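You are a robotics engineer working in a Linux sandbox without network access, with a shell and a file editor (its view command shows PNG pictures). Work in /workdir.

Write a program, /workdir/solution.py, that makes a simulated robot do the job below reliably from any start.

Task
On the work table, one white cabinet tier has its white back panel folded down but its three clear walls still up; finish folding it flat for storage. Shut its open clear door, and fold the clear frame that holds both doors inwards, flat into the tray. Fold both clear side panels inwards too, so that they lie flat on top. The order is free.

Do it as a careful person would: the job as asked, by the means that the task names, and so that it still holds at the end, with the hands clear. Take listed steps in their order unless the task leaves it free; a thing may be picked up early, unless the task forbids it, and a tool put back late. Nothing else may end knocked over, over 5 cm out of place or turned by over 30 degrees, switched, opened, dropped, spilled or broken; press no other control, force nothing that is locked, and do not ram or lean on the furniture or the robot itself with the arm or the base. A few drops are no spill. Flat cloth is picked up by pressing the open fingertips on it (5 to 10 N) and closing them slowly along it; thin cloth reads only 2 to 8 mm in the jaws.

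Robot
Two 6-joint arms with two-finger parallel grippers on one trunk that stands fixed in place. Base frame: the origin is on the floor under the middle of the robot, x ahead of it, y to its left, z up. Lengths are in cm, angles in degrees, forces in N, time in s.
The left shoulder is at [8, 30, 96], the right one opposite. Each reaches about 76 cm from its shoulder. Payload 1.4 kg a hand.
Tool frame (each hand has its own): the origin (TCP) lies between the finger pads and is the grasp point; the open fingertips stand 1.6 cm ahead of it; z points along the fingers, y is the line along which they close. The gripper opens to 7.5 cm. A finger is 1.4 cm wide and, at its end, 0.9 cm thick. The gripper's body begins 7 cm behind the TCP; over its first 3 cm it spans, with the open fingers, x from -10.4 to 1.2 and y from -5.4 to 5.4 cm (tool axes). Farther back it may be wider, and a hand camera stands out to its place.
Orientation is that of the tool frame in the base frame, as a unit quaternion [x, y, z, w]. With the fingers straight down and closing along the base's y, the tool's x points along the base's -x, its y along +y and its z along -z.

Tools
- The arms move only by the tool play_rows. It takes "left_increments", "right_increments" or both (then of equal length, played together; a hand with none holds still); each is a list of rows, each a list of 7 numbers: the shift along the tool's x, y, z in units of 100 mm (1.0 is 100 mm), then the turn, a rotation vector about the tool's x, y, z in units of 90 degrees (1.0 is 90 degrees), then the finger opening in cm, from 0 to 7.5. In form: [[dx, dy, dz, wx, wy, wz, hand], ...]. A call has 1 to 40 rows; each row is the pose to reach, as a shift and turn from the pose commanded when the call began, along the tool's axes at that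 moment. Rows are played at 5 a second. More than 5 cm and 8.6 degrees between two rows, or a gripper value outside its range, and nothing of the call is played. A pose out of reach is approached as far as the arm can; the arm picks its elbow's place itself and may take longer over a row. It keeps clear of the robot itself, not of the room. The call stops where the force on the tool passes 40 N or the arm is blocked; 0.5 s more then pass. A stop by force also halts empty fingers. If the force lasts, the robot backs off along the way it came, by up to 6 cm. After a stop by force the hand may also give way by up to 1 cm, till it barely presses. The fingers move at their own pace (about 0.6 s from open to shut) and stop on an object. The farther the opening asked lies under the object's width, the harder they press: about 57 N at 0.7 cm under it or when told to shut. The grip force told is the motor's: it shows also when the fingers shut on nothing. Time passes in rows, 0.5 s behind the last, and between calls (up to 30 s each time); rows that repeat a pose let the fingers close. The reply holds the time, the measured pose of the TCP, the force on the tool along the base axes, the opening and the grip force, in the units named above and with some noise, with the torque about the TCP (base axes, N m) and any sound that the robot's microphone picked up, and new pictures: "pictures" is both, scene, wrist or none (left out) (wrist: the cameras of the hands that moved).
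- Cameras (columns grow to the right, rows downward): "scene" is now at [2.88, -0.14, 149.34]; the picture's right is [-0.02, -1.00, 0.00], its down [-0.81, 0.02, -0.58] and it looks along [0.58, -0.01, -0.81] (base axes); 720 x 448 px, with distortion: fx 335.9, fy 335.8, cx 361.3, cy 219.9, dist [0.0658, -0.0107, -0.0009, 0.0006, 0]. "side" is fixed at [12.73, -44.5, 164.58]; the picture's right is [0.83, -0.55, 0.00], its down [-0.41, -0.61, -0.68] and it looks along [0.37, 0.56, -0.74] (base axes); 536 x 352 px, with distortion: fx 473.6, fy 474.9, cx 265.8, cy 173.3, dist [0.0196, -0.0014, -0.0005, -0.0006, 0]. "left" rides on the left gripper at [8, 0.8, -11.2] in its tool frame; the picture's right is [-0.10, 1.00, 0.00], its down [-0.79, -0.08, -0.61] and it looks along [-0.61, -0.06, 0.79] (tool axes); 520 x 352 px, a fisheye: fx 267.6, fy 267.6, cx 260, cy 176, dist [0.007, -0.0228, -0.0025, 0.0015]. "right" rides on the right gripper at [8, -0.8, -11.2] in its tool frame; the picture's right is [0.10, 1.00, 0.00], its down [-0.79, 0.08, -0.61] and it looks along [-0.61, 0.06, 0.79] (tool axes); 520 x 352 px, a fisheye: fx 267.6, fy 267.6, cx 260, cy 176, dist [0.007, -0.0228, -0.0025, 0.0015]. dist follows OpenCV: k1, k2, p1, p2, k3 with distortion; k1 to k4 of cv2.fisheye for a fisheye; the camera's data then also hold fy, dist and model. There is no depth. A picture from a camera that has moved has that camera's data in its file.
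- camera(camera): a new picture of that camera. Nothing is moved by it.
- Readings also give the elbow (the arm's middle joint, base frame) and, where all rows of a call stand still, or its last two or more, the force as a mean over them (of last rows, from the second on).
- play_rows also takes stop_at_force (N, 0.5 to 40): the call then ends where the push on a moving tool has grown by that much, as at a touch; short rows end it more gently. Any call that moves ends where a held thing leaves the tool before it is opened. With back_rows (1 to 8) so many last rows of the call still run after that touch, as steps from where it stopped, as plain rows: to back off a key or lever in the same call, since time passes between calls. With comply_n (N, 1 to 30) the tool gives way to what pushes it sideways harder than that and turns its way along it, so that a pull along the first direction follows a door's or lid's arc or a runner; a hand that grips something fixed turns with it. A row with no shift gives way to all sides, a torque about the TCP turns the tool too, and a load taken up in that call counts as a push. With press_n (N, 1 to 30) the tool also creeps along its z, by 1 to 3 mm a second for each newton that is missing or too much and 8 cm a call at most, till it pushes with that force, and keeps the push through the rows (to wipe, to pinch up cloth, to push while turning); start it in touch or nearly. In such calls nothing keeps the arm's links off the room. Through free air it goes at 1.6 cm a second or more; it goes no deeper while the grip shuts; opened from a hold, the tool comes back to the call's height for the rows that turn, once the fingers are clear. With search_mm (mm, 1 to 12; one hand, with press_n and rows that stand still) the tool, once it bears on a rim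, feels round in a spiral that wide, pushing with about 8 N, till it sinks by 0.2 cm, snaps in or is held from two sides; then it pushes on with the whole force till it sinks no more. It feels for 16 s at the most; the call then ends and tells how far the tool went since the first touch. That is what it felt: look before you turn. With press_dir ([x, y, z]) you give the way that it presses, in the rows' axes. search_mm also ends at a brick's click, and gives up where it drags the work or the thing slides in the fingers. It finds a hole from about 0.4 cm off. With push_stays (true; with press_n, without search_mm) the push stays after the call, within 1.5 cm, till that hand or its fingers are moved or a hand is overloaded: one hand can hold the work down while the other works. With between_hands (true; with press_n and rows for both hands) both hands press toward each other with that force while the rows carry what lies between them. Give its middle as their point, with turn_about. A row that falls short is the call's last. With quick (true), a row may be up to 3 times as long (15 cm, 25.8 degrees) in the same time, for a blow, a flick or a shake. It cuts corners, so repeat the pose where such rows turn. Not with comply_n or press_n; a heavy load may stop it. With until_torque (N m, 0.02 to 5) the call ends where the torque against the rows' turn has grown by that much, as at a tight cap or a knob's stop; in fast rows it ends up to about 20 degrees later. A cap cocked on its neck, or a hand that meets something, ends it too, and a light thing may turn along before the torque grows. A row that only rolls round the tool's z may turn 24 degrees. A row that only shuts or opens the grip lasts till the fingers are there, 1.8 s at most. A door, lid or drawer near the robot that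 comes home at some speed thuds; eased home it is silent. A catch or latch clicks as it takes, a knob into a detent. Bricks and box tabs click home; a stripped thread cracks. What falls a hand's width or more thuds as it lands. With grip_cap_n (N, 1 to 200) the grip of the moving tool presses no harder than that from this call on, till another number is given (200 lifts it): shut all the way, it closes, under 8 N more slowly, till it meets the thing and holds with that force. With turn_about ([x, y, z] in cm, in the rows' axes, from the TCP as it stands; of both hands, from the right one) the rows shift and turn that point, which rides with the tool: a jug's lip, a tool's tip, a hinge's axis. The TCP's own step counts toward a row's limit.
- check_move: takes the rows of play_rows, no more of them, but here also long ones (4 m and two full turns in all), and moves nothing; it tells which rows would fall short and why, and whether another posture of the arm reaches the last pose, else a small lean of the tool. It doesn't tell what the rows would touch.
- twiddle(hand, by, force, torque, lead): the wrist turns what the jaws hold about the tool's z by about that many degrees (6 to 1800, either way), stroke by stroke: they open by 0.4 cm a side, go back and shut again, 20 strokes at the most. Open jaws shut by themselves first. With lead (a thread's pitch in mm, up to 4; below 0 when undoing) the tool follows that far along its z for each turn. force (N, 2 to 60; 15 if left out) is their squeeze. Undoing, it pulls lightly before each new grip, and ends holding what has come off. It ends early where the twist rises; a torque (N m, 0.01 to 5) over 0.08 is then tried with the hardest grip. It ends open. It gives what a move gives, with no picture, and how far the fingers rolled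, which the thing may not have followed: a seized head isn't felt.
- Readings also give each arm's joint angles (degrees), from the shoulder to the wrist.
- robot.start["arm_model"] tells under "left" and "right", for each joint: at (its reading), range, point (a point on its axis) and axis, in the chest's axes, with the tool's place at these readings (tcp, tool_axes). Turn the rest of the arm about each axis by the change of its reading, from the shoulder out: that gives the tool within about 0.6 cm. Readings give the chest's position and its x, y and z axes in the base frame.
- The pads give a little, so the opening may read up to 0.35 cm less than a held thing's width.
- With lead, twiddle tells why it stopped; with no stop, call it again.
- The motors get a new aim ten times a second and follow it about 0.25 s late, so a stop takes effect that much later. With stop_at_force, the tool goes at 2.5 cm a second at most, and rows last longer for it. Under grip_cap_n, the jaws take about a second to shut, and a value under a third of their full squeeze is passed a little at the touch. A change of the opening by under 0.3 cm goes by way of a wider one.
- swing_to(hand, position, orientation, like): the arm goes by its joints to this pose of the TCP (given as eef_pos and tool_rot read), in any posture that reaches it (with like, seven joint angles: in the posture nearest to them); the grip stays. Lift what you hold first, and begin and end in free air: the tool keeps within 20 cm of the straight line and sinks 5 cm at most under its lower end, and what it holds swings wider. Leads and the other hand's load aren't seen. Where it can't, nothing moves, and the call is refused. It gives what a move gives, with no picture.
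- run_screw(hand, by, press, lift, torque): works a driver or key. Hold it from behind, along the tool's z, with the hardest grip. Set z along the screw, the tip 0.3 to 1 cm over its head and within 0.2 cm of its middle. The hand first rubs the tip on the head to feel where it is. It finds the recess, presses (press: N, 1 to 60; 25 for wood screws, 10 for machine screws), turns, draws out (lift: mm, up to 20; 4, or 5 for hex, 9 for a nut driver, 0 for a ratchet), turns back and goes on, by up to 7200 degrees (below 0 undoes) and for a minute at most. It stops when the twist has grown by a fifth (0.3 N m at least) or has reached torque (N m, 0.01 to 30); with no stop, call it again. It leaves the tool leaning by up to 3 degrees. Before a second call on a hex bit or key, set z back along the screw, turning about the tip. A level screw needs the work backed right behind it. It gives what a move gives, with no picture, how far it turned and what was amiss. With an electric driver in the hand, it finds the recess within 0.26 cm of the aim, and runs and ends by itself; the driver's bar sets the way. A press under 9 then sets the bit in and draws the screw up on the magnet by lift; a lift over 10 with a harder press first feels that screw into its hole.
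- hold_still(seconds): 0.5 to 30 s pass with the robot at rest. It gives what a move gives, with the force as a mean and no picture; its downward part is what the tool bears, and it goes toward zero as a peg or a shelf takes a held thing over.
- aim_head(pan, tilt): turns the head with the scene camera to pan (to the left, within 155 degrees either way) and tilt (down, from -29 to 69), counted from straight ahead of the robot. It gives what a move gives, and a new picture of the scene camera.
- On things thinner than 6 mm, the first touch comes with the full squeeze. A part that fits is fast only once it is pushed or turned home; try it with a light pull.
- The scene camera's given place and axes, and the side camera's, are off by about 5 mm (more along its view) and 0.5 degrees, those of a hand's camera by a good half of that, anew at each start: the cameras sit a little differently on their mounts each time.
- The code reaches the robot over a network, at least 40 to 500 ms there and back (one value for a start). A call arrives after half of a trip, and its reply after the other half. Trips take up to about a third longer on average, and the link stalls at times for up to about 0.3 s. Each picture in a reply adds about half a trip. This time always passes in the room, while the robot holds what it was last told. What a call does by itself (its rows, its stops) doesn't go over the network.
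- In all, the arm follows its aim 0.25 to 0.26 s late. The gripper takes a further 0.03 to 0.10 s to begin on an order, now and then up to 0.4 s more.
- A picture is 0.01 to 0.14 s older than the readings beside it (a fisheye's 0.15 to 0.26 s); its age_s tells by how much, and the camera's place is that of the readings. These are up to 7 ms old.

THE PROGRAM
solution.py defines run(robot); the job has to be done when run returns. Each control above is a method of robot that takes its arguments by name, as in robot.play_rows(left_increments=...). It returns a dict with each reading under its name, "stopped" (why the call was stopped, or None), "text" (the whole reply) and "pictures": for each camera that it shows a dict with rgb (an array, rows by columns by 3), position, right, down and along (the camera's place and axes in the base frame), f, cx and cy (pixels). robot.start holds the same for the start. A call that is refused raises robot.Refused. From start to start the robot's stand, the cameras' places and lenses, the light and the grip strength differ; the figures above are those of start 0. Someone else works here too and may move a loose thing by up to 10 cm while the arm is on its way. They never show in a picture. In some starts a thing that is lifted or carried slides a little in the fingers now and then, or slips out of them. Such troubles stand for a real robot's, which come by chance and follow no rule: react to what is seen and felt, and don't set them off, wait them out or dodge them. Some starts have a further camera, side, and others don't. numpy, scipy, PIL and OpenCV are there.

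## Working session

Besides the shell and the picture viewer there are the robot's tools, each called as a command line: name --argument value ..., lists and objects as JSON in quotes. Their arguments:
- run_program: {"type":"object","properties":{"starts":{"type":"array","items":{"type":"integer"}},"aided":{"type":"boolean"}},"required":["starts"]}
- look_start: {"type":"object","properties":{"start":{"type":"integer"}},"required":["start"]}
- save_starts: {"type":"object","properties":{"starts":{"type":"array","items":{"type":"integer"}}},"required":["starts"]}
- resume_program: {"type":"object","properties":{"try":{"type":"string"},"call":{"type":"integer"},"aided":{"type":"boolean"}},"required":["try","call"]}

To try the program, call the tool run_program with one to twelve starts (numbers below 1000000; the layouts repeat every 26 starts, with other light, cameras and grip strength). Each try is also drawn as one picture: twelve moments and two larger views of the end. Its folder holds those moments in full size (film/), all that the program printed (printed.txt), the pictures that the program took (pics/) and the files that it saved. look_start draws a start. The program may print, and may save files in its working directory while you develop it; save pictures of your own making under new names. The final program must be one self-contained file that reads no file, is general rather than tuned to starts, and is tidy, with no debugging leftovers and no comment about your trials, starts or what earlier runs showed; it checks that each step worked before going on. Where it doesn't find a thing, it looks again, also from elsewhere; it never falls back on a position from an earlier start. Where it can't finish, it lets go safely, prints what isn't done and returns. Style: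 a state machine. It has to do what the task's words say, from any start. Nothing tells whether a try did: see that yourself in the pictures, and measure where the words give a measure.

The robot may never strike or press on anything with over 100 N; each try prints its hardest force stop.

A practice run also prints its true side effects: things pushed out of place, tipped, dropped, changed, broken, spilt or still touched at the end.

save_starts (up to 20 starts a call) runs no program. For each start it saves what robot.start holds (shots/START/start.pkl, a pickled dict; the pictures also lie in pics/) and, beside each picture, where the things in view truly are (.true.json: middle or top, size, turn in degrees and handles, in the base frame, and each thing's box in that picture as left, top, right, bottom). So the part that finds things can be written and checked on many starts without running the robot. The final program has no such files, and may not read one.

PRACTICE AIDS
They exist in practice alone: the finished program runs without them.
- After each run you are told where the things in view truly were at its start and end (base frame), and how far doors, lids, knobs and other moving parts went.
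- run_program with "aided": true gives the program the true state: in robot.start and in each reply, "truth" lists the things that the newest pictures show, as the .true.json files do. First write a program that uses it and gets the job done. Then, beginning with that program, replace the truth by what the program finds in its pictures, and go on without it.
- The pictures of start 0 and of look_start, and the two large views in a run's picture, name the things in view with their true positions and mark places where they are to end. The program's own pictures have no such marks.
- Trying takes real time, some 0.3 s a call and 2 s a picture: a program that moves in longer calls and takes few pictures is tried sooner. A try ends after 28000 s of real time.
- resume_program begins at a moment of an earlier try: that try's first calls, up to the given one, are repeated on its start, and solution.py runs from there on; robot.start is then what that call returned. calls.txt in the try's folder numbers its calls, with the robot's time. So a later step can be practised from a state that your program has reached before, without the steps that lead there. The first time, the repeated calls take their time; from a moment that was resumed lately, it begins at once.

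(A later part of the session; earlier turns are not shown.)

```bash
cd /workdir; mkdir -p dev; cat > dev/kin.py <<'E'
import numpy as np, pickle
from scipy.spatial.transform import Rotation as Rot
from scipy.optimize import least_squares
D=pickle.load(open('/workdir/shots/0/start.pkl','rb'))
CH=np.array([0,0,96.])
def fk(side,q):
    m=D['arm_model'][side]
    R=np.eye(3); t=np.zeros(3); pts=[]
    for i in range(7):
        p=np.array(m['point'][i]); a=np.array(m['axis'][i])
        pts.append(R@p+t+CH)
        if not a.any(): continue
        Ri=Rot.from_rotvec(a/np.linalg.norm(a)*np.radians(q[i]-m['at'][i])).as_matrix()
        t=t+R@(p-Ri@p); R=R@Ri
    T=Rot.from_matrix(np.array(m['tool_axes']).T).as_matrix()
    return R@np.array(m['tcp'])+t+CH, R@T, np.array(pts)
IDX=[0,1,3,4,5,6]
def ik(side,p,R,q0=None):
    m=D['arm_model'][side]
    q0=np.array(m['at'] if q0 is None else q0,float)
    rg=np.array(m['range'])[IDX]
    def f(x):
        q=np.zeros(7); q[IDX]=x
        pp,RR,_=fk(side,q)
        return np.r_[pp-p, 20*Rot.from_matrix(RR@R.T).as_rotvec()]
    r=least_squares(f,np.clip(q0[IDX],rg[:,0]+.1,rg[:,1]-.1),bounds=(rg[:,0],rg[:,1]))
    q=np.zeros(7); q[IDX]=r.x
    return q, np.linalg.norm(r.fun)
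DOWN=np.array([[-1,0,0],[0,1,0],[0,0,-1.]])
def ori(yaw=0,pitch=0,roll=0,lean=0):
    "yaw about base z, pitch: fingers forward, lean: about heading axis, roll about tool z"
    return Rot.from_euler('ZXY',[yaw,lean,-pitch],degrees=True).as_matrix()@DOWN@Rot.from_euler('z',roll,degrees=True).as_matrix()
if __name__=='__main__':
    np.set_printoptions(precision=1,suppress=True,linewidth=150)
    for name,p,o in [('door0',(36,14,90),(-30,20)),('door1',(49,4,90),(-30,20)),('door1b',(49,4,90),(-10,40)),
        ('fr0',(49,5,95),(0,30)),('fr1',(68,5,79),(0,30)),('fr1',(68,5,79),(-20,30)),('fr1',(68,5,79),(-20,45)),('fr1',(68,5,79),(-20,15)),
        ('s0',(58,25,95),(0,20)),('s1',(58,7,80),(0,20)),('s0',(58,25,95),(0,0)),('s1',(58,7,80),(0,0)),('s0',(70,25,95),(0,40)),('s1',(70,7,80),(0,40))]:
        q,e=ik('left',np.array(p,float),ori(*o)); print(name,p,o,q,round(e,2),fk('left',q)[2][[3,4]].ravel())
E
python3 dev/kin.py
```

```text
door0 (36, 14, 90) (-30, 20) [ 28.    8.7   0.  113.6  37.8  89.3  -1.9] 0.0 [ 11.3  27.2 122.1  32.4  16.  114.1]
door1 (49, 4, 90) (-30, 20) [31.2 45.9  0.  58.6 55.6 90.4  1.1] 0.0 [ 23.9  19.2 114.4  45.5   6.1 114.1]
door1b (49, 4, 90) (-10, 40) [ 34.6  29.4   0.   91.8  21.5 105.5  19.4] 0.0 [ 18.3  21.5 119.   38.1   7.8 111.5]
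fr0 (49, 5, 95) (0, 30) [ 33.   35.9   0.   65.9  52.4 105.8  29.3] 0.0 [ 20.6  20.5 117.4  41.8   6.8 118.3]
fr1 (68, 5, 79) (0, 30) [ 23.4  84.9   0.   13.8  45.  101.1  19.6] 3.84 [ 32.   18.8  98.3  55.    8.8 100.6]
fr1 (68, 5, 79) (-20, 30) [22.1 84.9  0.  13.8 43.8 91.   1.7] 3.48 [ 32.2  19.4  98.3  55.5   9.9 100.6]
fr1 (68, 5, 79) (-20, 45) [22.3 78.3  0.  30.6 26.1 91.6  1.6] 0.0 [ 31.8  19.5 101.4  55.    9.9  99.1]
fr1 (68, 5, 79) (-20, 15) [22.  84.1  0.  13.8 50.9 90.5  1.9] 7.44 [ 32.2  19.4  98.7  55.5  10.  101.3]
s0 (58, 25, 95) (0, 20) [ 5.7 63.4  0.  13.8 82.9 91.9  5.3] 0.0 [ 31.5  27.5 107.8  53.9  25.2 119.1]
s1 (58, 7, 80) (0, 20) [24.5 80.9  0.  13.8 66.8 98.1 23.2] 0.09 [ 31.5  18.4 100.2  54.2   8.  104.1]
s0 (58, 25, 95) (0, 0) [ 5.  63.1  0.  17.4 88.  89.9  5.2] 5.25 [ 31.4  27.8 107.9  54.5  25.7 117.9]
s1 (58, 7, 80) (0, 0) [22.1 81.2  0.  13.8 73.9 90.  22.9] 5.03 [ 32.   19.4 100.   55.1  10.  103.9]
s0 (70, 25, 95) (0, 40) [ 5.  68.3  0.  13.8 54.6 93.2  3.7] 1.57 [ 32.4  27.7 105.8  55.8  25.6 115.1]
s1 (70, 7, 80) (0, 40) [ 22.   85.2   0.   13.8  38.4 103.6  16.4] 2.18 [ 32.2  19.4  98.2  55.6  10.  100.3]
```

```bash
cd /workdir; cat > dev/lib0.py <<'E'
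import numpy as np
from scipy.spatial.transform import Rotation as Rot, Slerp
np.set_printoptions(precision=1,suppress=True,linewidth=170)
DOWN=np.array([[-1,0,0],[0,1,0],[0,0,-1.]])
def ori(yaw=0,pitch=0,roll=0,lean=0):
    return Rot.from_euler('ZXY',[yaw,lean,-pitch],degrees=True).as_matrix()@DOWN@Rot.from_euler('z',roll,degrees=True).as_matrix()
class Arm:
    def __init__(s,robot,side):
        s.robot=robot; s.side=side; s.last=robot.start; s.sync(); s.grip=robot.start[side+'_opening']
    def meas(s):
        return np.array(s.last[s.side+'_eef_pos']), Rot.from_quat(s.last[s.side+'_tool_rot']).as_matrix()
    def sync(s): s.p,s.R=s.meas()
    def go(s,poses,grip=None,step=3.0,turn=7.0,hold=0,tag='',**kw):
        if grip is not None: s.grip=grip
        seq=[]; p,R=s.p,s.R
        for p1,R1 in poses:
            p1=np.array(p1,float); R1=R if R1 is None else R1
            rv=Rot.from_matrix(R.T@R1).as_rotvec()
            n=max(1,int(np.ceil(max(np.linalg.norm(p1-p)/step,np.degrees(np.linalg.norm(rv))/turn))))
            for i in range(1,n+1): seq.append((p+(p1-p)*i/n,R@Rot.from_rotvec(rv*i/n).as_matrix()))
            p,R=p1,R1
        seq+=[(p,R)]*hold
        pics=kw.pop('pictures',None)
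        while seq:
            ch,seq=seq[:40],seq[40:]
            rows=[[*(s.R.T@(a-s.p)/10),*(Rot.from_matrix(s.R.T@b).as_rotvec()/(np.pi/2)),float(np.clip(s.grip,0,7.5))] for a,b in ch]
            k=dict(kw)
            if pics and not seq: k['pictures']=pics
            r=s.robot.play_rows(**{s.side+'_increments':[[float(v) for v in x] for x in rows]},**k)
            s.last=r; s.p,s.R=ch[-1]
            if r['stopped']:
                print('STOP',r['stopped']); s.sync(); break
        m,MR=s.meas()
        extra=[l for l in r['text'].split('\n') if not l.startswith(('left_','right_','chest','head pan','time'))]
        print(tag,s.side,'t',r['time'],'cmd',p,'at',m,'rot',np.degrees(Rot.from_matrix(MR@R.T).as_rotvec()),'F',r[s.side+'_force'],'op',r[s.side+'_opening'],extra if extra else '',show(r))
        return r
def things(r): return {t['name'].replace('base tier','').strip():t for t in (r.get('truth') or []) if t['name'].startswith('base')} if not isinstance(r.get('truth'),dict) else {t['name'].replace('base tier','').strip():t for t in r['truth']['things'] if t['name'].startswith('base')}
def show(r):
    if not r.get('pictures'): return ''
    T=things(r)
    return ' '.join(f"{n}={T[n]['now']}" for n in ['left door','right door','door frame','left side panel','right side panel'] if n in T)+(' piv %s'%T['door frame']['pivot'] if 'door frame' in T else '')
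E
cat > dev/e1.py <<'E'
def run(robot):
    print(type(robot.start.get('truth')), [k for k in robot.start])
    T=things(robot.start)
    F=np.array(T['door frame']['pivot']); C=F+[20.1,0,0]; C[2]=0
    L=Arm(robot,'left'); Rr=Arm(robot,'right')
    def door(a,r=17,z=90,off=0.8):
        a=np.radians(a); return C+[-20.1-r*np.sin(a)-off*np.cos(a),21.3-r*np.cos(a)+off*np.sin(a),z]
    o=ori(-25,30)
    L.go([(L.p+[-4,0,14],None)],grip=0)
    L.go([(door(72,z=102),o),(door(72),o)],pictures='both')
    for a in (50,40,30,20,10,5,0):
        L.go([(door(a),o)],step=1.5,hold=1,pictures='scene',tag=f'door{a}')
    L.go([(door(15),o)],pictures='both',tag='back')
    def fr(a,r=18,y=5,off=0.8):
        a=np.radians(a); return C+[-20.1+r*np.cos(a)-off*np.sin(a),y,76.8+r*np.sin(a)+off*np.cos(a)]
    o=ori(-25,45)
    L.go([(fr(105),o)],tag='pre')
    for a in (90,85,80,70,60,45,30,15):
        L.go([(fr(a,off=1.4),o)],step=1.5,hold=1,pictures='scene',tag=f'frame{a}')
    L.go([(fr(60),o),(C+[-22,10,104],o),(C+[-14,29,104],ori(0,35)),(C+[-14,29,95],ori(0,35))],pictures='both',tag='pre')
    def sd(a,s,r=17,x=-14,off=1.0):
        a=np.radians(a); return C+[x,s*(23.5-r*np.cos(a)+off*np.sin(a)),77.9+r*np.sin(a)+off*np.cos(a)]
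    o=ori(0,35)
    for a in (90,85,80,70,60,45,30,15):
        L.go([(sd(a,1),o)],step=1.5,hold=1,pictures='scene',tag=f'side{a}')
    L.go([(C+[-20,20,100],o),((35,30,100),o)],pictures='scene',tag='end')
E
cat dev/lib0.py dev/e1.py > solution.py
```

```text
(no output)
```

run_program --starts '[2]' --aided true

```text
start 2: the program ran to its end; ended at 52 s after 29 calls; force stops 0; side effects: none; picture: runs/003_start2/film.png
truly, at the start (base frame, cm): base tier left door middle [37.4, 14.6, 87.1], turned to 50.0 degrees (shut 0.0, open 150.0); base tier door frame middle [45.4, 0.0, 84.6], turned to 90.0 degrees (shut 0.0, open 90.0); base tier left side panel middle [65.5, 23.5, 87.2], turned to 90.0 degrees (shut 0.0, open 90.0); base tier right side panel middle [65.5, -23.5, 87.2], turned to 90.0 degrees (shut 0.0, open 90.0); base tier right door middle [45.4, -10.9, 87.1], turned to 0.0 degrees (shut 0.0, open 150.0); base tier front snap bead middle [45.6, 0.0, 96.7], slid to 0.0 (shut 0.0, open 0.4); base tier right snap bead middle [65.5, -23.3, 96.7], slid to 0.0 (shut 0.0, open 0.4); base tier left snap bead middle [65.5, 23.3, 96.7], slid to 0.0 (shut 0.0, open 0.4)
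truly, at the end (base frame, cm): base tier left door middle [55.7, 10.9, 76.8], turned to -0.0 degrees (shut 0.0, open 150.0); base tier door frame middle [53.2, 0.0, 76.8], turned to -0.0 degrees (shut 0.0, open 90.0); base tier left side panel middle [65.5, 14.2, 77.9], turned to -0.0 degrees (shut 0.0, open 90.0); base tier right side panel middle [65.5, -23.5, 87.2], turned to 90.0 degrees (shut 0.0, open 90.0); base tier right door middle [55.7, -10.9, 76.8], turned to -0.0 degrees (shut 0.0, open 150.0)
truly, parts that move: base tier left door turns from 0 (shut) to 150 (open) degrees: 50 at the start, 0 to 50 on the way, -0 at the end; base tier door frame turns from 0 (shut) to 90 (open) degrees: 90 at the start, -0 to 90 on the way, -0 at the end; base tier left side panel turns from 0 (shut) to 90 (open) degrees: 90 at the start, -0 to 90 on the way, -0 at the end; base tier right side panel turns from 0 (shut) to 90 (open) degrees: 90 at the start, 90 to 90 on the way, 90 at the end; base tier right door turns from 0 (shut) to 150 (open) degrees: 0 at the start, 0 to 0 on the way, -0 at the end; base tier front snap bead slides from 0 (shut) to 4 (open) mm: 0 at the start, 0 to 0 on the way, 0 at the end; base tier right snap bead slides from 0 (shut) to 4 (open) mm: 0 at the start, 0 to 0 on the way, 0 at the end; base tier left snap bead slides from 0 (shut) to 4 (open) mm: 0 at the start, 0 to 0 on the way, 0 at the end
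["left joints allow a turn about the tool's z of: [130.0, -110.0]"] left door=-0.0 right door=-0.0 door frame=-0.0 left side panel=89.5 right side panel=90.0 piv [45.4, 0.0, 76.8]
side85 left t 39.4 cmd [51.5 23.  94.9] at [51.3 23.9 95.1] rot [ 1.3 -0.   0.5] F [-5.0, 2.3, -1.1] op 0.02 ["left joints allow a turn about the tool's z of: [130.0, -110.0]"] left door=-0.0 right door=-0.0 door frame=-0.0 left side panel=86.2 right side panel=90.0 piv [45.4, 0.0, 76.8]
side80 left t 40.6 cmd [51.5 21.5 94.8] at [51.2 21.8 94.9] rot [ 0.5  0.1 -0.1] F [-4.1, 1.9, -1.0] op 0.02 ["left joints allow a turn about the tool's z of: [130.0, -110.0]"] left door=-0.0 right door=-0.0 door frame=-0.0 left side panel=79.0 right side panel=90.0 piv [45.4, 0.0, 76.8]
side70 left t 42.0 cmd [51.5 18.6 94.2] at [51.2 18.7 94.3] rot [-0.1  0.3 -0.4] F [-8.3, 3.9, -3.0] op 0.02 ["left joints allow a turn about the tool's z of: [130.0, -100.0]"] left door=-0.0 right door=-0.0 door frame=-0.0 left side panel=2.6 right side panel=90.0 piv [45.4, 0.0, 76.8]
side60 left t 43.5 cmd [51.5 15.9 93.1] at [51.2 16.  93.3] rot [-0.   0.6 -0.4] F [-4.7, 2.8, -0.8] op 0.02 ["left joints allow a turn about the tool's z of: [140.0, -100.0]", 'heard: thud'] left door=-0.0 right door=-0.0 door frame=-0.0 left side panel=-0.0 right side panel=90.0 piv [45.4, 0.0, 76.8]
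side45 left t 45.2 cmd [51.5 12.2 90.6] at [51.2 12.3 90.8] rot [-0.   0.6 -0.4] F [-3.8, 2.9, 0.2] op 0.02 ["left joints allow a turn about the tool's z of: [140.0, -100.0]"] left door=-0.0 right door=-0.0 door frame=-0.0 left side panel=-0.0 right side panel=90.0 piv [45.4, 0.0, 76.8]
side30 left t 46.8 cmd [51.5  9.3 87.3] at [51.3  9.5 87.6] rot [-0.   0.2 -0.3] F [-3.3, 3.1, 1.3] op 0.02 ["left joints allow a turn about the tool's z of: [140.0, -90.0]"] left door=-0.0 right door=-0.0 door frame=-0.0 left side panel=-0.0 right side panel=90.0 piv [45.4, 0.0, 76.8]
side15 left t 48.5 cmd [51.5  7.3 83.3] at [51.6  7.4 84. ] rot [-0.3 -0.2 -0.2] F [-0.7, 1.8, 1.2] op 0.02 ["left joints allow a turn about the tool's z of: [150.0, -90.0]"] left door=-0.0 right door=-0.0 door frame=-0.0 left side panel=-0.0 right side panel=90.0 piv [45.4, 0.0, 76.8]
end left t 52.0 cmd [ 35.  30. 100.] at [ 35.3  29.9 100.2] rot [ 0.  -0.5  0.3] F [4.6, -1.9, 2.6] op 0.02 ["left joints allow a turn about the tool's z of: [120.0, -120.0]"] left door=-0.0 right door=-0.0 door frame=-0.0 left side panel=-0.0 right side panel=90.0 piv [45.4, 0.0, 76.8]
```

```bash
cd /workdir; sed 's/\["left joints[^"]*"//' runs/003_start2/printed.txt | head -23 | cut -c1-330; ls runs/003_start2 runs/003_start2/film; ls runs/003_start2/pics | head -20
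```

```text
<class 'list'> ['stopped', 'text', 'time', 'left_eef_pos', 'left_tool_rot', 'left_force', 'left_wrist_torque', 'left_opening', 'left_gripper_force', 'left_joint angles', 'left_elbow', 'right_eef_pos', 'right_tool_rot', 'right_force', 'right_wrist_torque', 'right_opening', 'right_gripper_force', 'right_joint angles', 'right_elbow
 left t 1.7 cmd [ 26.6  30.2 102.5] at [ 26.6  30.2 102.1] rot [0.  0.7 0.1] F [-0.2, -0.8, -3.8] op 0.02 ] 
 left t 4.4 cmd [29.  16.8 90. ] at [29.1 16.7 90.4] rot [-0.2 -0.4  0.1] F [0.0, -0.2, 1.2] op 0.02 ] left door=50.0 right door=0.0 door frame=90.0 left side panel=90.0 right side panel=90.0 piv [45.4, 0.0, 76.8]
door50 left t 6.6 cmd [31.9 11.  90. ] at [31.6 11.2 89.9] rot [ 0.3  0.4 -0.3] F [-2.4, 2.7, -1.1] op 0.02 ] left door=40.4 right door=0.0 door frame=90.0 left side panel=90.0 right side panel=90.0 piv [45.4, 0.0, 76.8]
door40 left t 8.1 cmd [33.9  8.8 90. ] at [33.6  9.  90. ] rot [-0.   0.1 -0.4] F [-2.8, 2.7, -0.8] op 0.02 ] left door=30.7 right door=-0.0 door frame=90.0 left side panel=90.0 right side panel=90.0 piv [45.4, 0.0, 76.8]
door30 left t 9.5 cmd [36.2  7.  90. ] at [36.1  7.  90.1] rot [-0.3 -0.3 -0.4] F [-3.0, 3.4, -0.2] op 0.02 ] left door=19.9 right door=-0.0 door frame=90.0 left side panel=90.0 right side panel=90.0 piv [45.4, 0.0, 76.8]
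door20 left t 10.9 cmd [38.8  5.6 90. ] at [38.7  5.4 90.2] rot [-0.4 -0.4  0.1] F [-3.3, 2.6, -1.4] op 0.02 ] left door=9.4 right door=-0.0 door frame=90.0 left side panel=90.0 right side panel=90.0 piv [45.4, 0.0, 76.8]
door10 left t 12.4 cmd [41.7  4.7 90. ] at [41.3  4.8 90.4] rot [-0.1 -0.3 -0. ] F [-5.4, 2.2, 0.7] op 0.02 , 'heard: click'] left door=0.0 right door=0.0 door frame=88.4 left side panel=90.0 right side panel=90.0 piv [45.4, 0.0, 76.8]
door5 left t 13.6 cmd [43.1  4.4 90. ] at [43.   4.6 90.3] rot [ 0.  -0.5  0.4] F [-5.2, 2.7, -1.0] op 0.02 ] left door=-0.0 right door=-0.0 door frame=83.5 left side panel=90.0 right side panel=90.0 piv [45.4, 0.0, 76.8]
door0 left t 14.8 cmd [44.6  4.3 90. ] at [44.5  4.3 90.2] rot [-0.1 -0.6  0.3] F [-4.6, 2.1, -2.0] op 0.02 ] left door=-0.0 right door=-0.0 door frame=60.9 left side panel=90.0 right side panel=90.0 piv [45.4, 0.0, 76.8]
back left t 16.1 cmd [40.2  5.1 90. ] at [40.2  5.1 89.8] rot [ 0.3  0.4 -0.3] F [4.8, -4.0, 0.5] op 0.02 , 'heard: thud'] left door=-0.0 right door=-0.0 door frame=-0.0 left side panel=90.0 right side panel=90.0 piv [45.4, 0.0, 76.8]
pre left t 17.7 cmd [40.  5. 94.] at [39.9  5.1 93.7] rot [0.1 0.6 0.1] F [6.0, -3.6, 0.5] op 0.02 ] 
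frame90 left t 19.2 cmd [44.   5.  94.8] at [43.9  4.9 95. ] rot [-0.4 -0.4  0.4] F [-3.7, 1.7, -1.1] op 0.02 ] left door=-0.0 right door=-0.0 door frame=-0.0 left side panel=90.0 right side panel=90.0 piv [45.4, 0.0, 76.8]
frame85 left t 20.7 cmd [45.6  5.  94.9] at [45.4  5.  95.1] rot [-0.4 -0.4  0.4] F [-3.6, 2.0, -0.5] op 0.02 ] left door=-0.0 right door=-0.0 door frame=-0.0 left side panel=90.0 right side panel=90.0 piv [45.4, 0.0, 76.8]
frame80 left t 22.2 cmd [47.1  5.  94.8] at [47.  5. 95.] rot [-0.4 -0.4  0.4] F [-3.6, 2.5, -1.5] op 0.02 ] left door=-0.0 right door=-0.0 door frame=-0.0 left side panel=90.0 right side panel=90.0 piv [45.4, 0.0, 76.8]
frame70 left t 23.9 cmd [50.2  5.  94.2] at [50.1  5.  94.5] rot [-0.3 -0.5  0.4] F [-3.1, 1.5, -0.7] op 0.02 ] left door=-0.0 right door=-0.0 door frame=-0.0 left side panel=90.0 right side panel=90.0 piv [45.4, 0.0, 76.8]
frame60 left t 25.5 cmd [53.2  5.  93.1] at [53.2  5.  93.4] rot [-0.3 -0.5  0.4] F [-4.8, 2.1, -1.1] op 0.02 ] left door=-0.0 right door=-0.0 door frame=-0.0 left side panel=90.0 right side panel=90.0 piv [45.4, 0.0, 76.8]
frame45 left t 27.4 cmd [57.1  5.  90.5] at [57.   4.9 90.9] rot [-0.2 -0.4  0.3] F [-6.9, 2.9, -1.6] op 0.02 ] left door=-0.0 right door=-0.0 door frame=-0.0 left side panel=90.0 right side panel=90.0 piv [45.4, 0.0, 76.8]
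frame30 left t 29.2 cmd [60.3  5.  87. ] at [59.9  5.  87.3] rot [0.1 0.4 0.5] F [-4.6, 1.9, 0.5] op 0.02 ] left door=-0.0 right door=-0.0 door frame=-0.0 left side panel=90.0 right side panel=90.0 piv [45.4, 0.0, 76.8]
frame15 left t 31.1 cmd [62.4  5.  82.8] at [62.2  5.  83.2] rot [0.  0.2 0.4] F [-7.0, 2.3, 0.5] op 0.02 ] left door=-0.0 right door=-0.0 door frame=-0.0 left side panel=90.0 right side panel=90.0 piv [45.4, 0.0, 76.8]
pre left t 36.2 cmd [51.5 29.  95. ] at [51.5 28.9 95.7] rot [-0.1 -0.6  0.1] F [3.7, -0.8, 2.5] op 0.02 ] left door=-0.0 right door=-0.0 door frame=-0.0 left side panel=90.0 right side panel=90.0 piv [45.4, 0.0, 76.8]
side90 left t 38.1 cmd [51.5 24.5 94.9] at [51.3 25.  95.2] rot [ 0.5 -0.   0.2] F [-2.9, 2.2, -0.3] op 0.02 ] left door=-0.0 right door=-0.0 door frame=-0.0 left side panel=89.5 right side panel=90.0 piv [45.4, 0.0, 76.8]
side85 left t 39.4 cmd [51.5 23.  94.9] at [51.3 23.9 95.1] rot [ 1.3 -0.   0.5] F [-5.0, 2.3, -1.1] op 0.02 ] left door=-0.0 right door=-0.0 door frame=-0.0 left side panel=86.2 right side panel=90.0 piv [45.4, 0.0, 76.8]
runs/003_start2:
calls.txt
film
film.png
pics
printed.txt
solution.py

runs/003_start2/film:
00_0s.png
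01_8s.png
02_11s.png
03_15s.png
04_19s.png
05_24s.png
06_27s.png
07_36s.png
08_39s.png
09_44s.png
10_47s.png
11_52s.png
000_left.json
000_left.png
000_right.json
000_right.png
000_scene.json
000_scene.png
000_side.json
000_side.png
002_left.json
002_left.png
002_scene.json
002_scene.png
003_scene.json
003_scene.png
004_scene.json
004_scene.png
005_scene.json
005_scene.png
006_scene.json
006_scene.png
```

View /workdir/runs/003_start2/film.png

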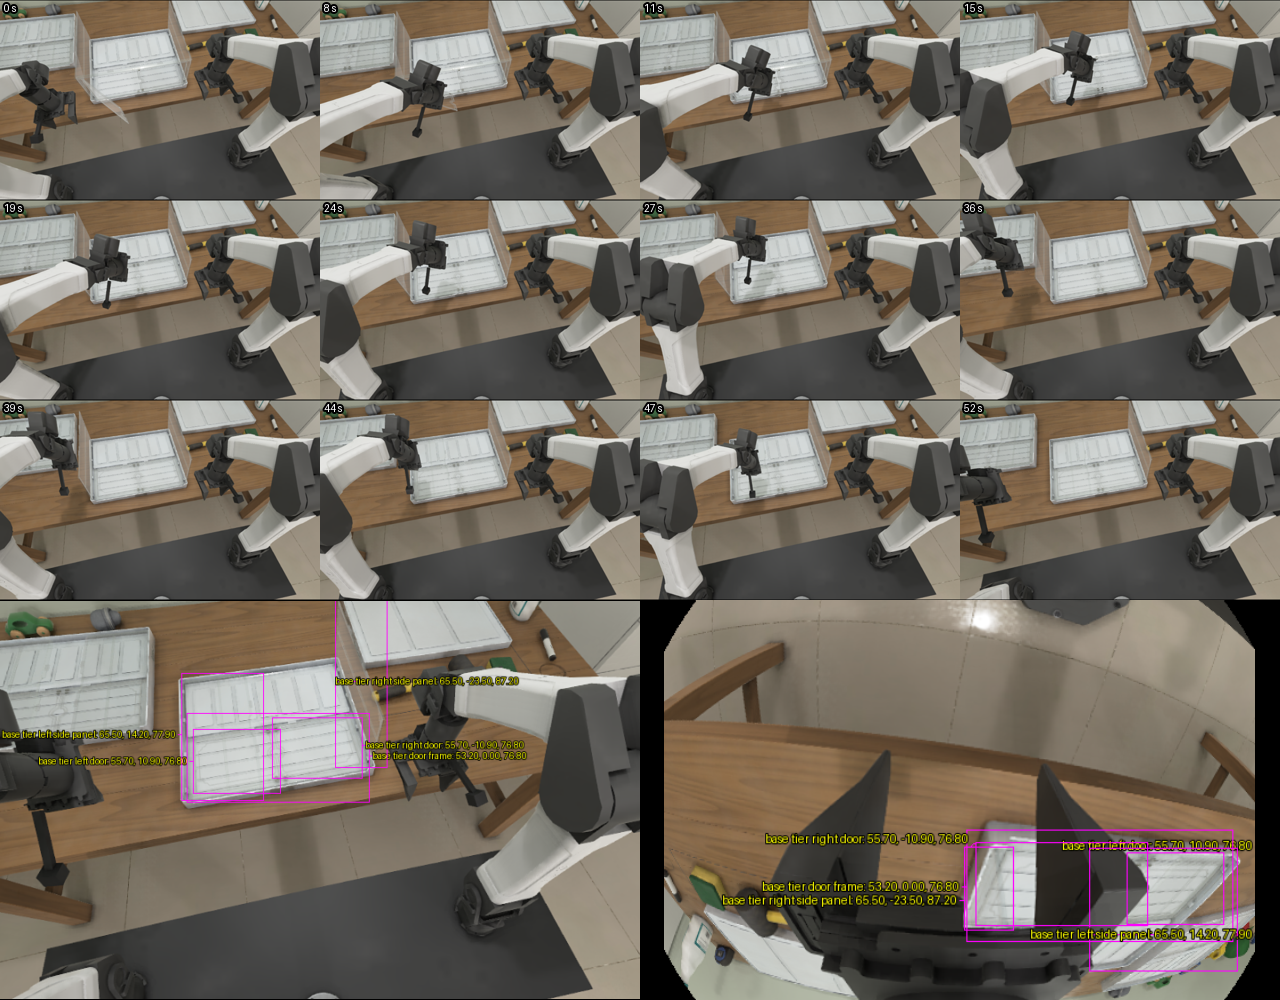

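```bash
cd /workdir; ls runs/003_start2/pics | grep png | tr '\n' ' '; cat > dev/mont.py <<'E'
import sys
from PIL import Image, ImageDraw
def mont(items,out,cols=2,cell=None):
    ims=[]
    for it in items:
        f,crop,sc=(it,None,1) if isinstance(it,str) else it
        im=Image.open(f).convert('RGB') if isinstance(f,str) else Image.fromarray(f)
        if crop: im=im.crop(crop)
        if sc!=1: im=im.resize((int(im.width*sc),int(im.height*sc)),Image.BICUBIC)
        if isinstance(f,str): ImageDraw.Draw(im).text((3,3),f.split('/')[-1],fill=(255,255,0))
        ims.append(im)
    w=max(i.width for i in ims); h=max(i.height for i in ims); rows=-(-len(ims)//cols)
    W=Image.new('RGB',(w*cols,h*rows))
    for i,im in enumerate(ims): W.paste(im,((i%cols)*w,(i//cols)*h))
    W.save(out)
if __name__=='__main__':
    mont([(f,None,float(sys.argv[3])) for f in sys.argv[4:]],sys.argv[1],int(sys.argv[2]))
E
cd dev; python3 -c "
from mont import mont
P='../runs/003_start2/pics/'
import glob
L=sorted(glob.glob(P+'*_left.png')); S=sorted(glob.glob(P+'*_scene.png'))
mont([(L[1],None,1.3),(L[2],None,1.3),(S[0],(150,0,490,230),2),(S[-1],(150,0,490,230),2)],'../v/a.png',2)
"
```

```text
000_left.png 000_right.png 000_scene.png 000_side.png 002_left.png 002_scene.png 003_scene.png 004_scene.png 005_scene.png 006_scene.png 007_scene.png 008_scene.png 009_scene.png 010_left.png 010_scene.png 012_scene.png 013_scene.png 014_scene.png 015_scene.png 016_scene.png 017_scene.png 018_scene.png 019_scene.png 020_left.png 020_scene.png 021_scene.png 022_scene.png 023_scene.png 024_scene.png 025_scene.png 026_scene.png 027_scene.png 028_scene.png 029_scene.png 
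```

View /workdir/v/a.png

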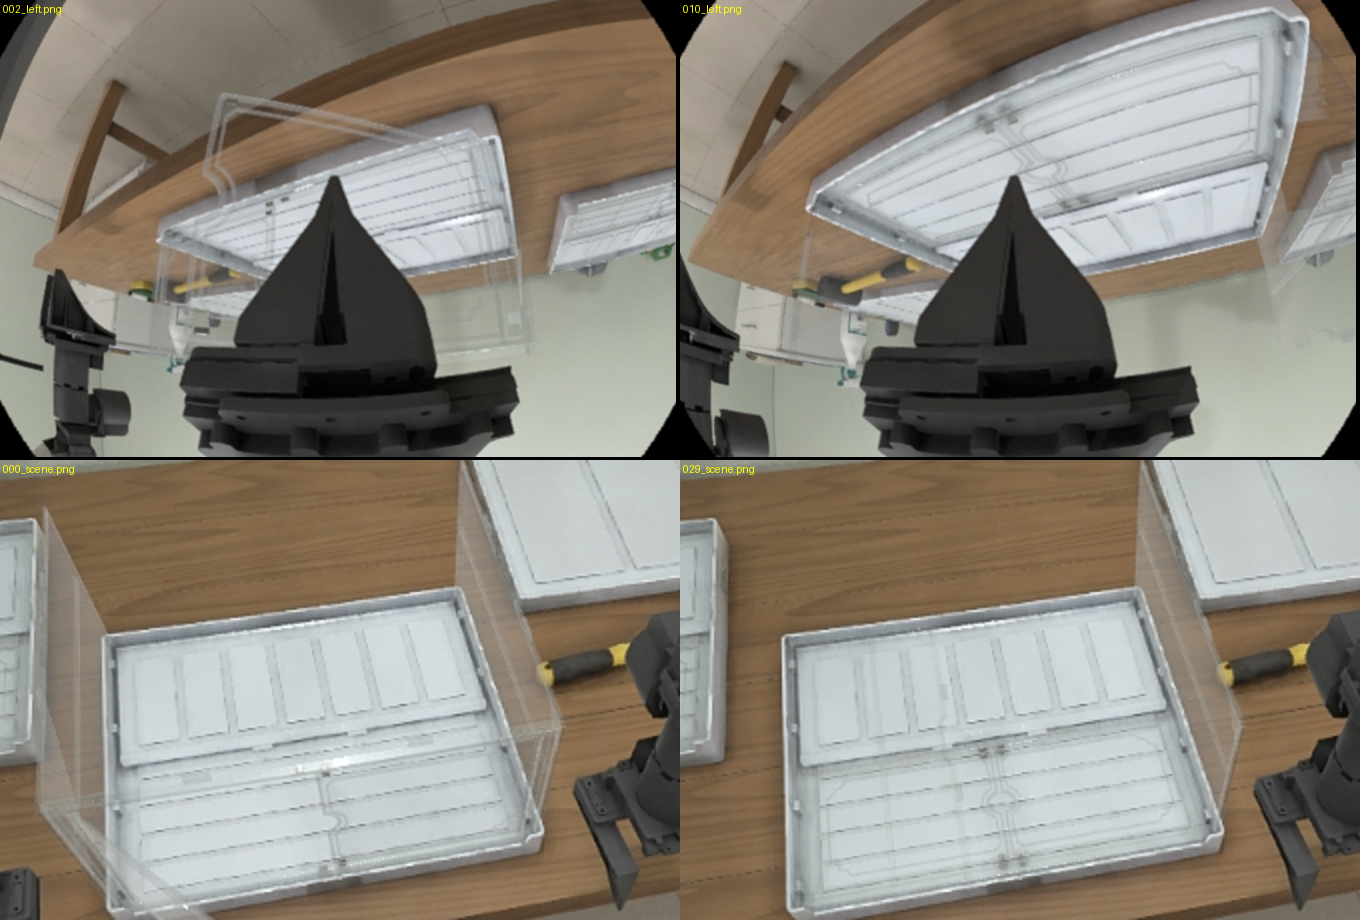

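```bash
cd /workdir/dev; cat > cam.py <<'E'
import numpy as np, cv2, json, pickle, glob
from PIL import Image
def load(png):
    c=json.load(open(png[:-4]+'.json')); c={k:(np.array(v) if isinstance(v,list) else v) for k,v in c.items()}
    c['rgb']=np.array(Image.open(png).convert('RGB')); return c
def project(c,P):
    P=np.asarray(P,float); d=P-c['position']
    x,y,z=d@c['right'],d@c['down'],d@c['along']
    k=c.get('dist',np.zeros(5))
    if c.get('model')=='fisheye':
        r=np.hypot(x,y)+1e-9; t=np.arctan2(r,z); s=t*(1+k[0]*t**2+k[1]*t**4+k[2]*t**6+k[3]*t**8)/r; u,v=x*s,y*s
    else:
        x,y=x/z,y/z; r2=x*x+y*y; s=1+k[0]*r2+k[1]*r2**2+k[4]*r2**3
        u=x*s+2*k[2]*x*y+k[3]*(r2+2*x*x); v=y*s+k[2]*(r2+2*y*y)+2*k[3]*x*y
    return np.stack([c['cx']+c['f']*u,c['cy']+c.get('fy',c['f'])*v],-1)
def ray(c,uv):
    K=np.array([[c['f'],0,c['cx']],[0,c['fy'],c['cy']],[0,0,1.]]); uv=np.asarray(uv,float).reshape(-1,1,2)
    n=(cv2.fisheye.undistortPoints(uv,K,np.array(c['dist'],float)) if c['model']=='fisheye' else cv2.undistortPoints(uv,K,np.array(c['dist'],float))).reshape(-1,2)
    return n[:,:1]*c['right']+n[:,1:]*c['down']+c['along']
def truth(s):
    th={}
    for f in glob.glob(f'/workdir/shots/{s}/pics/*.true.json'):
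        for t in json.load(open(f))['things']: th[t['name']]=t
    return np.array(th['base tier door frame']['pivot'][:2])+[20.1,0]
E
python3 - <<'E'
from cam import *
np.set_printoptions(precision=2,suppress=True,linewidth=150)
c=load('../runs/003_start2/pics/010_left.png')
c.update(position=np.array([8,.8,-11.2]),right=np.array([-.0996,.995,0]),down=np.array([-.787,-.079,-.612]),along=np.array([-.609,-.061,.791]))
g=c['rgb'].mean(2)<62
for v in list(range(136,270,10)):
    row=np.where(g[v,170:345])[0]+170
    if len(row)==0: continue
    r=ray(c,[(row.min(),v),(row.max(),v)]); P=c['position']+r*((0.7-8)/r[:,:1]); print(v,P.ravel())
# rectified views of the tray and walls
from mont import mont
c=load('../runs/003_start2/pics/029_scene.png'); C=truth(2)
def rect(c,o,u,v,n=(560,500),k=0.1):
    U,V=np.meshgrid(np.arange(n[0])*k,np.arange(n[1])*k); P=o+U[...,None]*u+V[...,None]*v
    m=project(c,P).astype(np.float32); return cv2.remap(c['rgb'],m[...,0],m[...,1],cv2.INTER_CUBIC)
ims=[]
for s in (0,4,5,9):
    c=load(f'../shots/{s}/pics/000_scene.png'); C=truth(s)
    im=rect(c,np.array([C[0]+25,C[1]+28,78.8]),np.array([0,-1,0]),np.array([-1,0,0])).copy()
    for a in (37,523):
        for b in (40,460): cv2.drawMarker(im,(a,b),(255,0,0),cv2.MARKER_CROSS,14)
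    ims.append((im,None,1))
mont(ims,'../v/a.png',2)
E
```

```text
136 [ 0.7  -0.16  1.98  0.7  -0.04  1.96]
146 [ 0.7  -0.41  0.94  0.7   0.17  0.84]
156 [ 0.7  -0.59  0.01  0.7   0.37 -0.14]
166 [ 0.7  -0.75 -0.83  0.7   0.54 -1.01]
176 [ 0.7  -1.03 -1.58  0.7   0.92 -1.83]
186 [ 0.7  -1.34 -2.25  0.7   1.21 -2.56]
196 [ 0.7  -1.58 -2.88  0.7   1.49 -3.22]
206 [ 0.7  -1.85 -3.46  0.7   1.74 -3.83]
216 [ 0.7  -2.11 -4.01  0.7   2.01 -4.4 ]
226 [ 0.7  -2.31 -4.53  0.7   2.19 -4.92]
236 [ 0.7  -2.5  -5.02  0.7   2.3  -5.4 ]
246 [ 0.7  -2.69 -5.49  0.7   2.33 -5.85]
256 [ 0.7  -2.67 -5.94  0.7   2.36 -6.27]
266 [ 0.7  -2.59 -6.37  0.7   2.36 -6.66]
```

View /workdir/v/a.png

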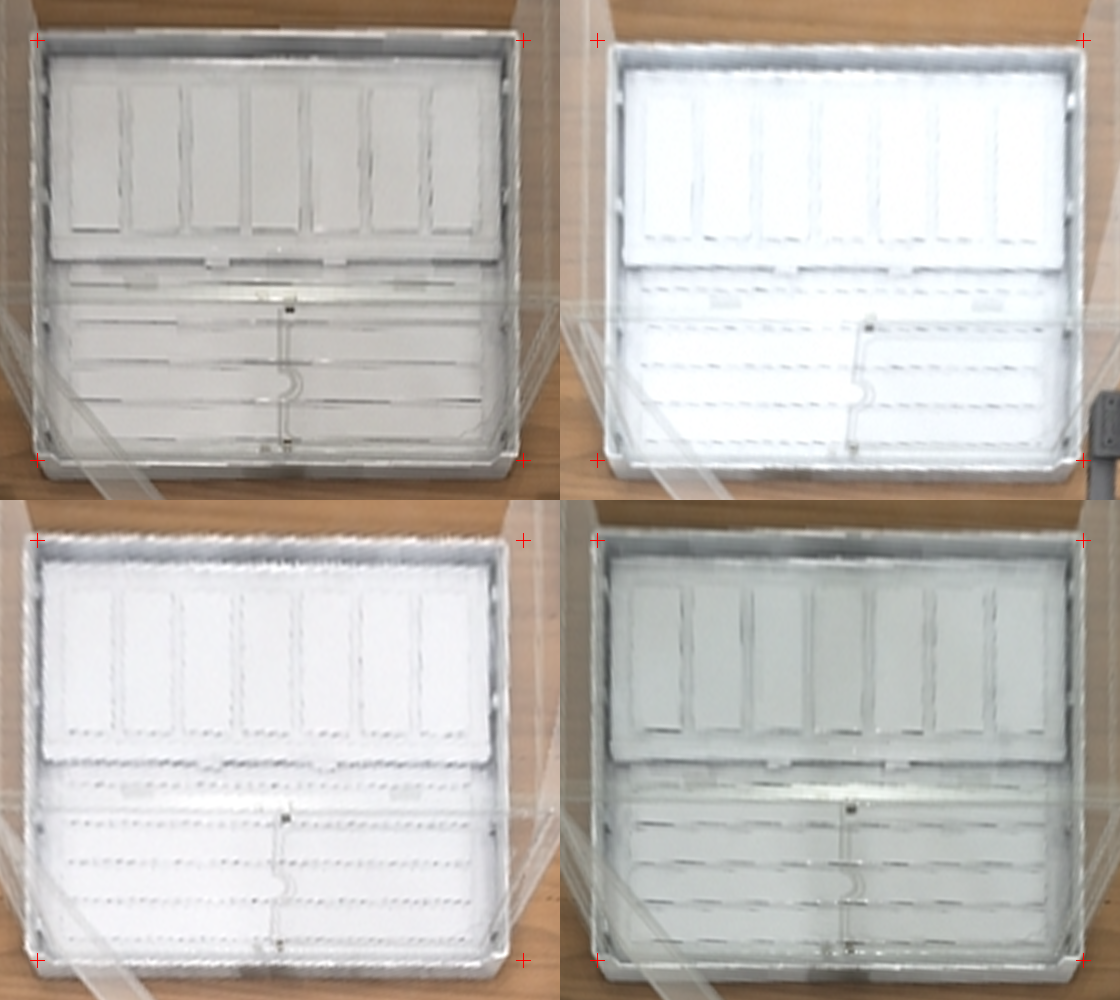

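```bash
cd /workdir/dev; cat > plan1.py <<'E'
from kin import *
np.set_printoptions(precision=1,suppress=True,linewidth=170)
def unit(v): v=np.array(v,float); return v/np.linalg.norm(v)
def frame(z,y):
    z=unit(z); y=unit(np.array(y)-z*(np.array(y)@z)); return np.c_[np.cross(y,z),y,z]
def door(C,a,d,rho,h):
    a,d=np.radians([a,d]); up=np.array([np.cos(a),0,np.sin(a)]); out=np.array([-np.sin(a),0,np.cos(a)])
    rad=np.cos(d)*np.array([0,-1,0])+np.sin(d)*out; n=np.cos(d)*out+np.sin(d)*np.array([0,1,0])
    return np.array([C[0]-20.1,C[1]+21.3,76.8])+h*up+rho*rad,rad,up,n
BODY=np.array([[x,y,z] for x in(-10.4,1.2) for y in(-5.4,5.4) for z in(-7,-10)]+[[9.8,y,z] for y in(-2.6,2.6) for z in (-9.5,-13)])
for C in [(70.5,0),(65.5,-5)]:
    q=None; print(C)
    for a,g in [(90,25),(70,12),(45,-8),(20,-28),(0,-38)]:
        G,rad,up,n=door(C,a,50,19,5.5); g=np.radians(g)
        R=frame(-np.cos(g)*rad-np.sin(g)*up,n); q,e=ik('right',G,R,q)
        print(' door',a,G,R[:,2]*10,q,round(e,2),'low',(BODY@R.T+G)[:,2].min().round(1))
    for d,lean in [(30,5),(10,10)]:
        G=door(C,0,d,19,5.5)[0]; R2=Rot.from_euler('x',lean,degrees=True).as_matrix()@R; q,e=ik('right',G,R2,q)
        print(' shut',d,G,R2[:,2]*10,q,round(e,2),'low',(BODY@R2.T+G)[:,2].min().round(1))
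    for side,s in (('left',1),('right',-1)):
        q=None
        for a,lean in [(90,0),(60,22),(30,38),(5,45)]:
            ar=np.radians(a); G=np.array([C[0]-15,C[1]+s*(23.5-17.5*np.cos(ar)),77.9+17.5*np.sin(ar)+(1.5 if a<10 else 0)])
            R=ori(0,35,0,s*lean); q,e=ik(side,G,R,q)
            print(' side',side,a,G,R[:,2]*10,q,round(e,2),'low',(BODY@R.T+G)[:,2].min().round(1))
E
python3 plan1.py
```

```text
(70.5, 0)
 door 90 [35.8  9.1 82.3] [ 6.9  5.8 -4.2] [ 57.2  33.4   0.  128.7 -46.1 105.5   7.4] 0.0 low 77.4
 door 70 [38.6  9.1 86.9] [ 6.3  6.3 -4.5] [ 50.4  26.4   0.  123.1 -32.5  95.   16.8] 0.0 low 82.2
 door 45 [44.   9.1 91. ] [ 6.3  6.4 -4.4] [ 43.   27.1   0.  112.  -23.1  88.1  29.4] 0.0 low 86.4
 door 20 [50.6  9.1 92.4] [ 6.7  5.7 -4.8] [ 37.8  34.8   0.   95.1 -11.5  87.9  42.2] 0.0 low 89.0
 door 0 [55.9  9.1 91.4] [ 6.2  5.1 -6. ] [33.9 47.6  0.  69.5 10.1 85.5 50.3] 0.0 low 90.8
 shut 30 [55.9  4.8 86.3] [ 6.2  5.6 -5.6] [28.8 46.6  0.  86.8 -8.8 78.9 50.8] 0.0 low 85.5
 shut 10 [55.9  2.6 80.1] [ 6.2  6.  -5.1] [ 25.4  53.7   0.   93.9 -25.7  73.7  52.8] 0.0 low 79.0
 side left 90 [55.5 23.5 95.4] [ 5.7  0.  -8.2] [ 8.5 28.6  0.  78.6 38.  94.8  7. ] 0.0 low 97.6
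 side left 60 [55.5 14.7 93.1] [ 5.7  3.1 -7.6] [ 26.1  42.9   0.   62.5  48.  121.8  11.3] 0.0 low 94.1
 side left 30 [55.5  8.3 86.7] [ 5.7  5.  -6.5] [ 36.   69.7   0.   30.9  64.8 138.2  17. ] 0.0 low 86.8
 side left 5 [55.5  6.1 80.9] [ 5.7  5.8 -5.8] [ 39.   86.    0.   13.8  68.8 144.   17.4] 0.89 low 80.6
 side right 90 [ 55.5 -23.5  95.4] [ 5.7  0.  -8.2] [ 8.5 28.7  0.  78.6 38.  94.9  7. ] 0.0 low 97.6
 side right 60 [ 55.5 -14.7  93.1] [ 5.7 -3.1 -7.6] [ 26.1  42.9   0.   62.5  48.  121.8  11.3] 0.0 low 94.1
 side right 30 [55.5 -8.3 86.7] [ 5.7 -5.  -6.5] [ 36.   69.7   0.   30.9  64.8 138.2  17. ] 0.0 low 86.8
 side right 5 [55.5 -6.1 80.9] [ 5.7 -5.8 -5.8] [ 39.   86.    0.   13.8  68.8 144.   17.4] 0.9 low 80.6
(65.5, -5)
 door 90 [30.8  4.1 82.3] [ 6.9  5.8 -4.2] [ 60.1  25.2   0.  146.  -54.8 108.1   8.8] 0.0 low 77.4
 door 70 [33.6  4.1 86.9] [ 6.3  6.3 -4.5] [ 51.6  14.9   0.  140.9 -38.8  96.   17.3] 0.0 low 82.2
 door 45 [39.   4.1 91. ] [ 6.3  6.4 -4.4] [ 42.5  14.4   0.  130.6 -29.1  87.7  29.2] 0.0 low 86.4
 door 20 [45.6  4.1 92.4] [ 6.7  5.7 -4.8] [ 36.5  21.5   0.  115.8 -19.   86.8  41.6] 0.0 low 89.0
 door 0 [50.9  4.1 91.4] [ 6.2  5.1 -6. ] [32.1 32.4  0.  95.6 -0.6 84.2 49.3] 0.0 low 90.8
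 shut 30 [50.9 -0.2 86.3] [ 6.2  5.6 -5.6] [ 26.1  34.4   0.  108.9 -18.4  76.7  49.3] 0.0 low 85.5
 shut 10 [50.9 -2.4 80.1] [ 6.2  6.  -5.1] [ 22.1  44.3   0.  114.5 -36.3  70.9  50.9] 0.0 low 79.0
 side left 90 [50.5 18.5 95.4] [ 5.7  0.  -8.2] [16.6 20.1  0.  90.7 35.3 99.4 13.7] 0.0 low 97.6
 side left 60 [50.5  9.7 93.1] [ 5.7  3.1 -7.6] [ 34.3  39.4   0.   67.7  51.2 125.2  20.3] 0.0 low 94.1
 side left 30 [50.5  3.3 86.7] [ 5.7  5.  -6.5] [ 43.5  74.2   0.   21.5  78.2 139.5  28.3] 0.0 low 86.8
 side left 5 [50.5  1.1 80.9] [ 5.7  5.8 -5.8] [ 46.3  85.8   0.   13.8  76.7 144.5  28. ] 1.48 low 80.6
 side right 90 [ 50.5 -28.5  95.4] [ 5.7  0.  -8.2] [ 2.2 16.3  0.  96.  32.8 91.3  1.8] 0.0 low 97.6
 side right 60 [ 50.5 -19.8  93.1] [ 5.7 -3.1 -7.6] [ 22.9  26.2   0.   89.3  36.2 120.4   8.1] 0.0 low 94.1
 side right 30 [ 50.5 -13.3  86.7] [ 5.7 -5.  -6.5] [ 34.6  45.6   0.   76.6  41.7 137.8  15. ] 0.0 low 86.8
 side right 5 [ 50.5 -11.1  80.9] [ 5.7 -5.8 -5.8] [ 38.2  59.3   0.   67.5  44.2 144.1  18.7] 0.0 low 80.6
```

```bash
cd /workdir; python3 - <<'E'
s=open('dev/lib0.py').read()
s=s.replace("""        seq=[]; p,R=s.p,s.R
        for p1,R1 in poses:
""","""        seq=[]; p,R=s.p,s.R; g=s.grip
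        for p1,R1,*g1 in poses:
            g1=g1[0] if g1 else g
""").replace("R@Rot.from_rotvec(rv*i/n).as_matrix()))","R@Rot.from_rotvec(rv*i/n).as_matrix(),g+(g1-g)*i/n))").replace("p,R=p1,R1","p,R,g=p1,R1,g1").replace("[(p,R)]*hold","[(p,R,g)]*hold").replace("float(np.clip(s.grip,0,7.5))] for a,b in ch","float(np.clip(c,0,7.5))] for a,b,c in ch").replace("s.p,s.R=ch[-1]","s.p,s.R,s.grip=ch[-1]").replace("('left_','right_','chest'","('left_','right_','left joints','right joints','chest'")
s+='''
def unit(v): v=np.array(v,float); return v/np.linalg.norm(v)
def frame(z,y):
    z=unit(z); y=unit(np.array(y)-z*(np.array(y)@z)); return np.c_[np.cross(y,z),y,z]
'''
open('dev/lib0.py','w').write(s)
E
cat > dev/e2.py <<'E'
def run(robot):
    T=things(robot.start)
    F=np.array(T['door frame']['pivot']); C=F+[20.1,0,0]; C[2]=0
    robot.aim_head(pan=0,tilt=50)
    L=Arm(robot,'left'); Rr=Arm(robot,'right')
    def door(a,d,rho,h):
        a,d=np.radians([a,d]); up=np.array([np.cos(a),0,np.sin(a)]); out=np.array([-np.sin(a),0,np.cos(a)])
        rad=np.cos(d)*np.array([0,-1,0])+np.sin(d)*out; n=np.cos(d)*out+np.sin(d)*np.array([0,1,0])
        return C+[-20.1,21.3,76.8]+h*up+rho*rad,rad,up,n
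    def grip(a,d=50,rho=19,h=5.7):
        G,rad,up,n=door(a,d,rho,h); g=np.radians(np.interp(a,[0,20,45,70,90],[-38,-28,-8,12,25]))
        return G,frame(-np.cos(g)*rad-np.sin(g)*up,n)
    G,R=grip(90)
    Rr.go([(Rr.p+[-3,0,6],None),(G-10*R[:,2],R)],grip=7.5,pictures='both',tag='pre')
    Rr.go([(G,R)],step=2,hold=1,pictures='both',tag='astride')
    Rr.go([(G,R)],grip=0,hold=5,grip_cap_n=8,pictures='both',tag='pinch')
    prev=90
    for a in (80,65,45,25,10,0):
        Rr.go([grip(b) for b in np.linspace(prev,a,5)[1:]],step=1.5,pictures='scene',tag=f'frame{a}'); prev=a
    def fork(hinge,s,width,a,lean,pitch,over,w,x):
        ar=np.radians(a); E=hinge+[x,-s*width*np.cos(ar),width*np.sin(ar)]
        R=ori(0,pitch,0,s*lean); l=np.radians(lean); dn=np.array([0,s*np.sin(l),-np.cos(l)])
        tip=E+over/np.cos(np.radians(pitch))*R[:,2]
        return tip-1.6*R[:,2]+s*R[:,1]*(w/2-0.2),R,w
    H=C+[-20.1,21.3,76.8]
    prev=50
    def df(d):
        return fork(H,1,20.9,d,np.interp(d,[0,50],[45,40]),38,np.interp(d,[1,10,50],[0,2.8,3.1]),np.interp(d,[10,30,48],[5,2.6,1.2]),np.interp(d,[1,10],[6,4.5]))
    for d in (48,30,15,10,5,2):
        Rr.go([df(b) for b in np.linspace(prev,d,5)[1:]],step=1.5,pictures='scene',tag=f'door{d}'); prev=d
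    p,R,w=df(2)
    Rr.go([(p+[0,-2.5,0],R)],step=0.5,pictures='scene',tag='out')
    Rr.go([(p+[-8,-6,10],R),((30,-30,100),ori(0,35))],pictures='both',tag='away')
    for A,s in ((L,1),(Rr,-1)):
        H=C+[0,s*23.5,77.9]
        def sf(a,w=None):
            lean=np.interp(a,[0,30,60,90],[33,31,20,0])
            return fork(H,s,18.8,a,lean,40,np.interp(a,[0,10,50],[0,2.8,3.0]),np.interp(a,[10,30,55,70],[7,4,2,1.5]) if w is None else w,-16)
        p,R,w=sf(90,0.4)
        A.go([(np.r_[A.p[:2],104],None),(p+[-4,0,9],R)],grip=7.5,pictures='both',tag='pre')
        A.go([(p,R)],step=2,tag='astride',pictures='both')
        A.go([sf(88)],hold=3,tag='narrow',pictures='scene')
        prev=88
        for a in (75,60,40,20,10,5,1):
            A.go([sf(b) for b in np.linspace(prev,a,5)[1:]],step=1.5,pictures='scene',tag=f'side{a}'); prev=a
        p,R,w=sf(1)
        A.go([(p+[0,-2.5*s,0],R)],step=0.5,pictures='scene',tag='out')
        A.go([(p+[-5,0,12],R),((30,30*s,100),ori(0,35))],pictures='both',tag='away')
E
cat dev/lib0.py dev/e2.py > solution.py
```

```text
(no output)
```

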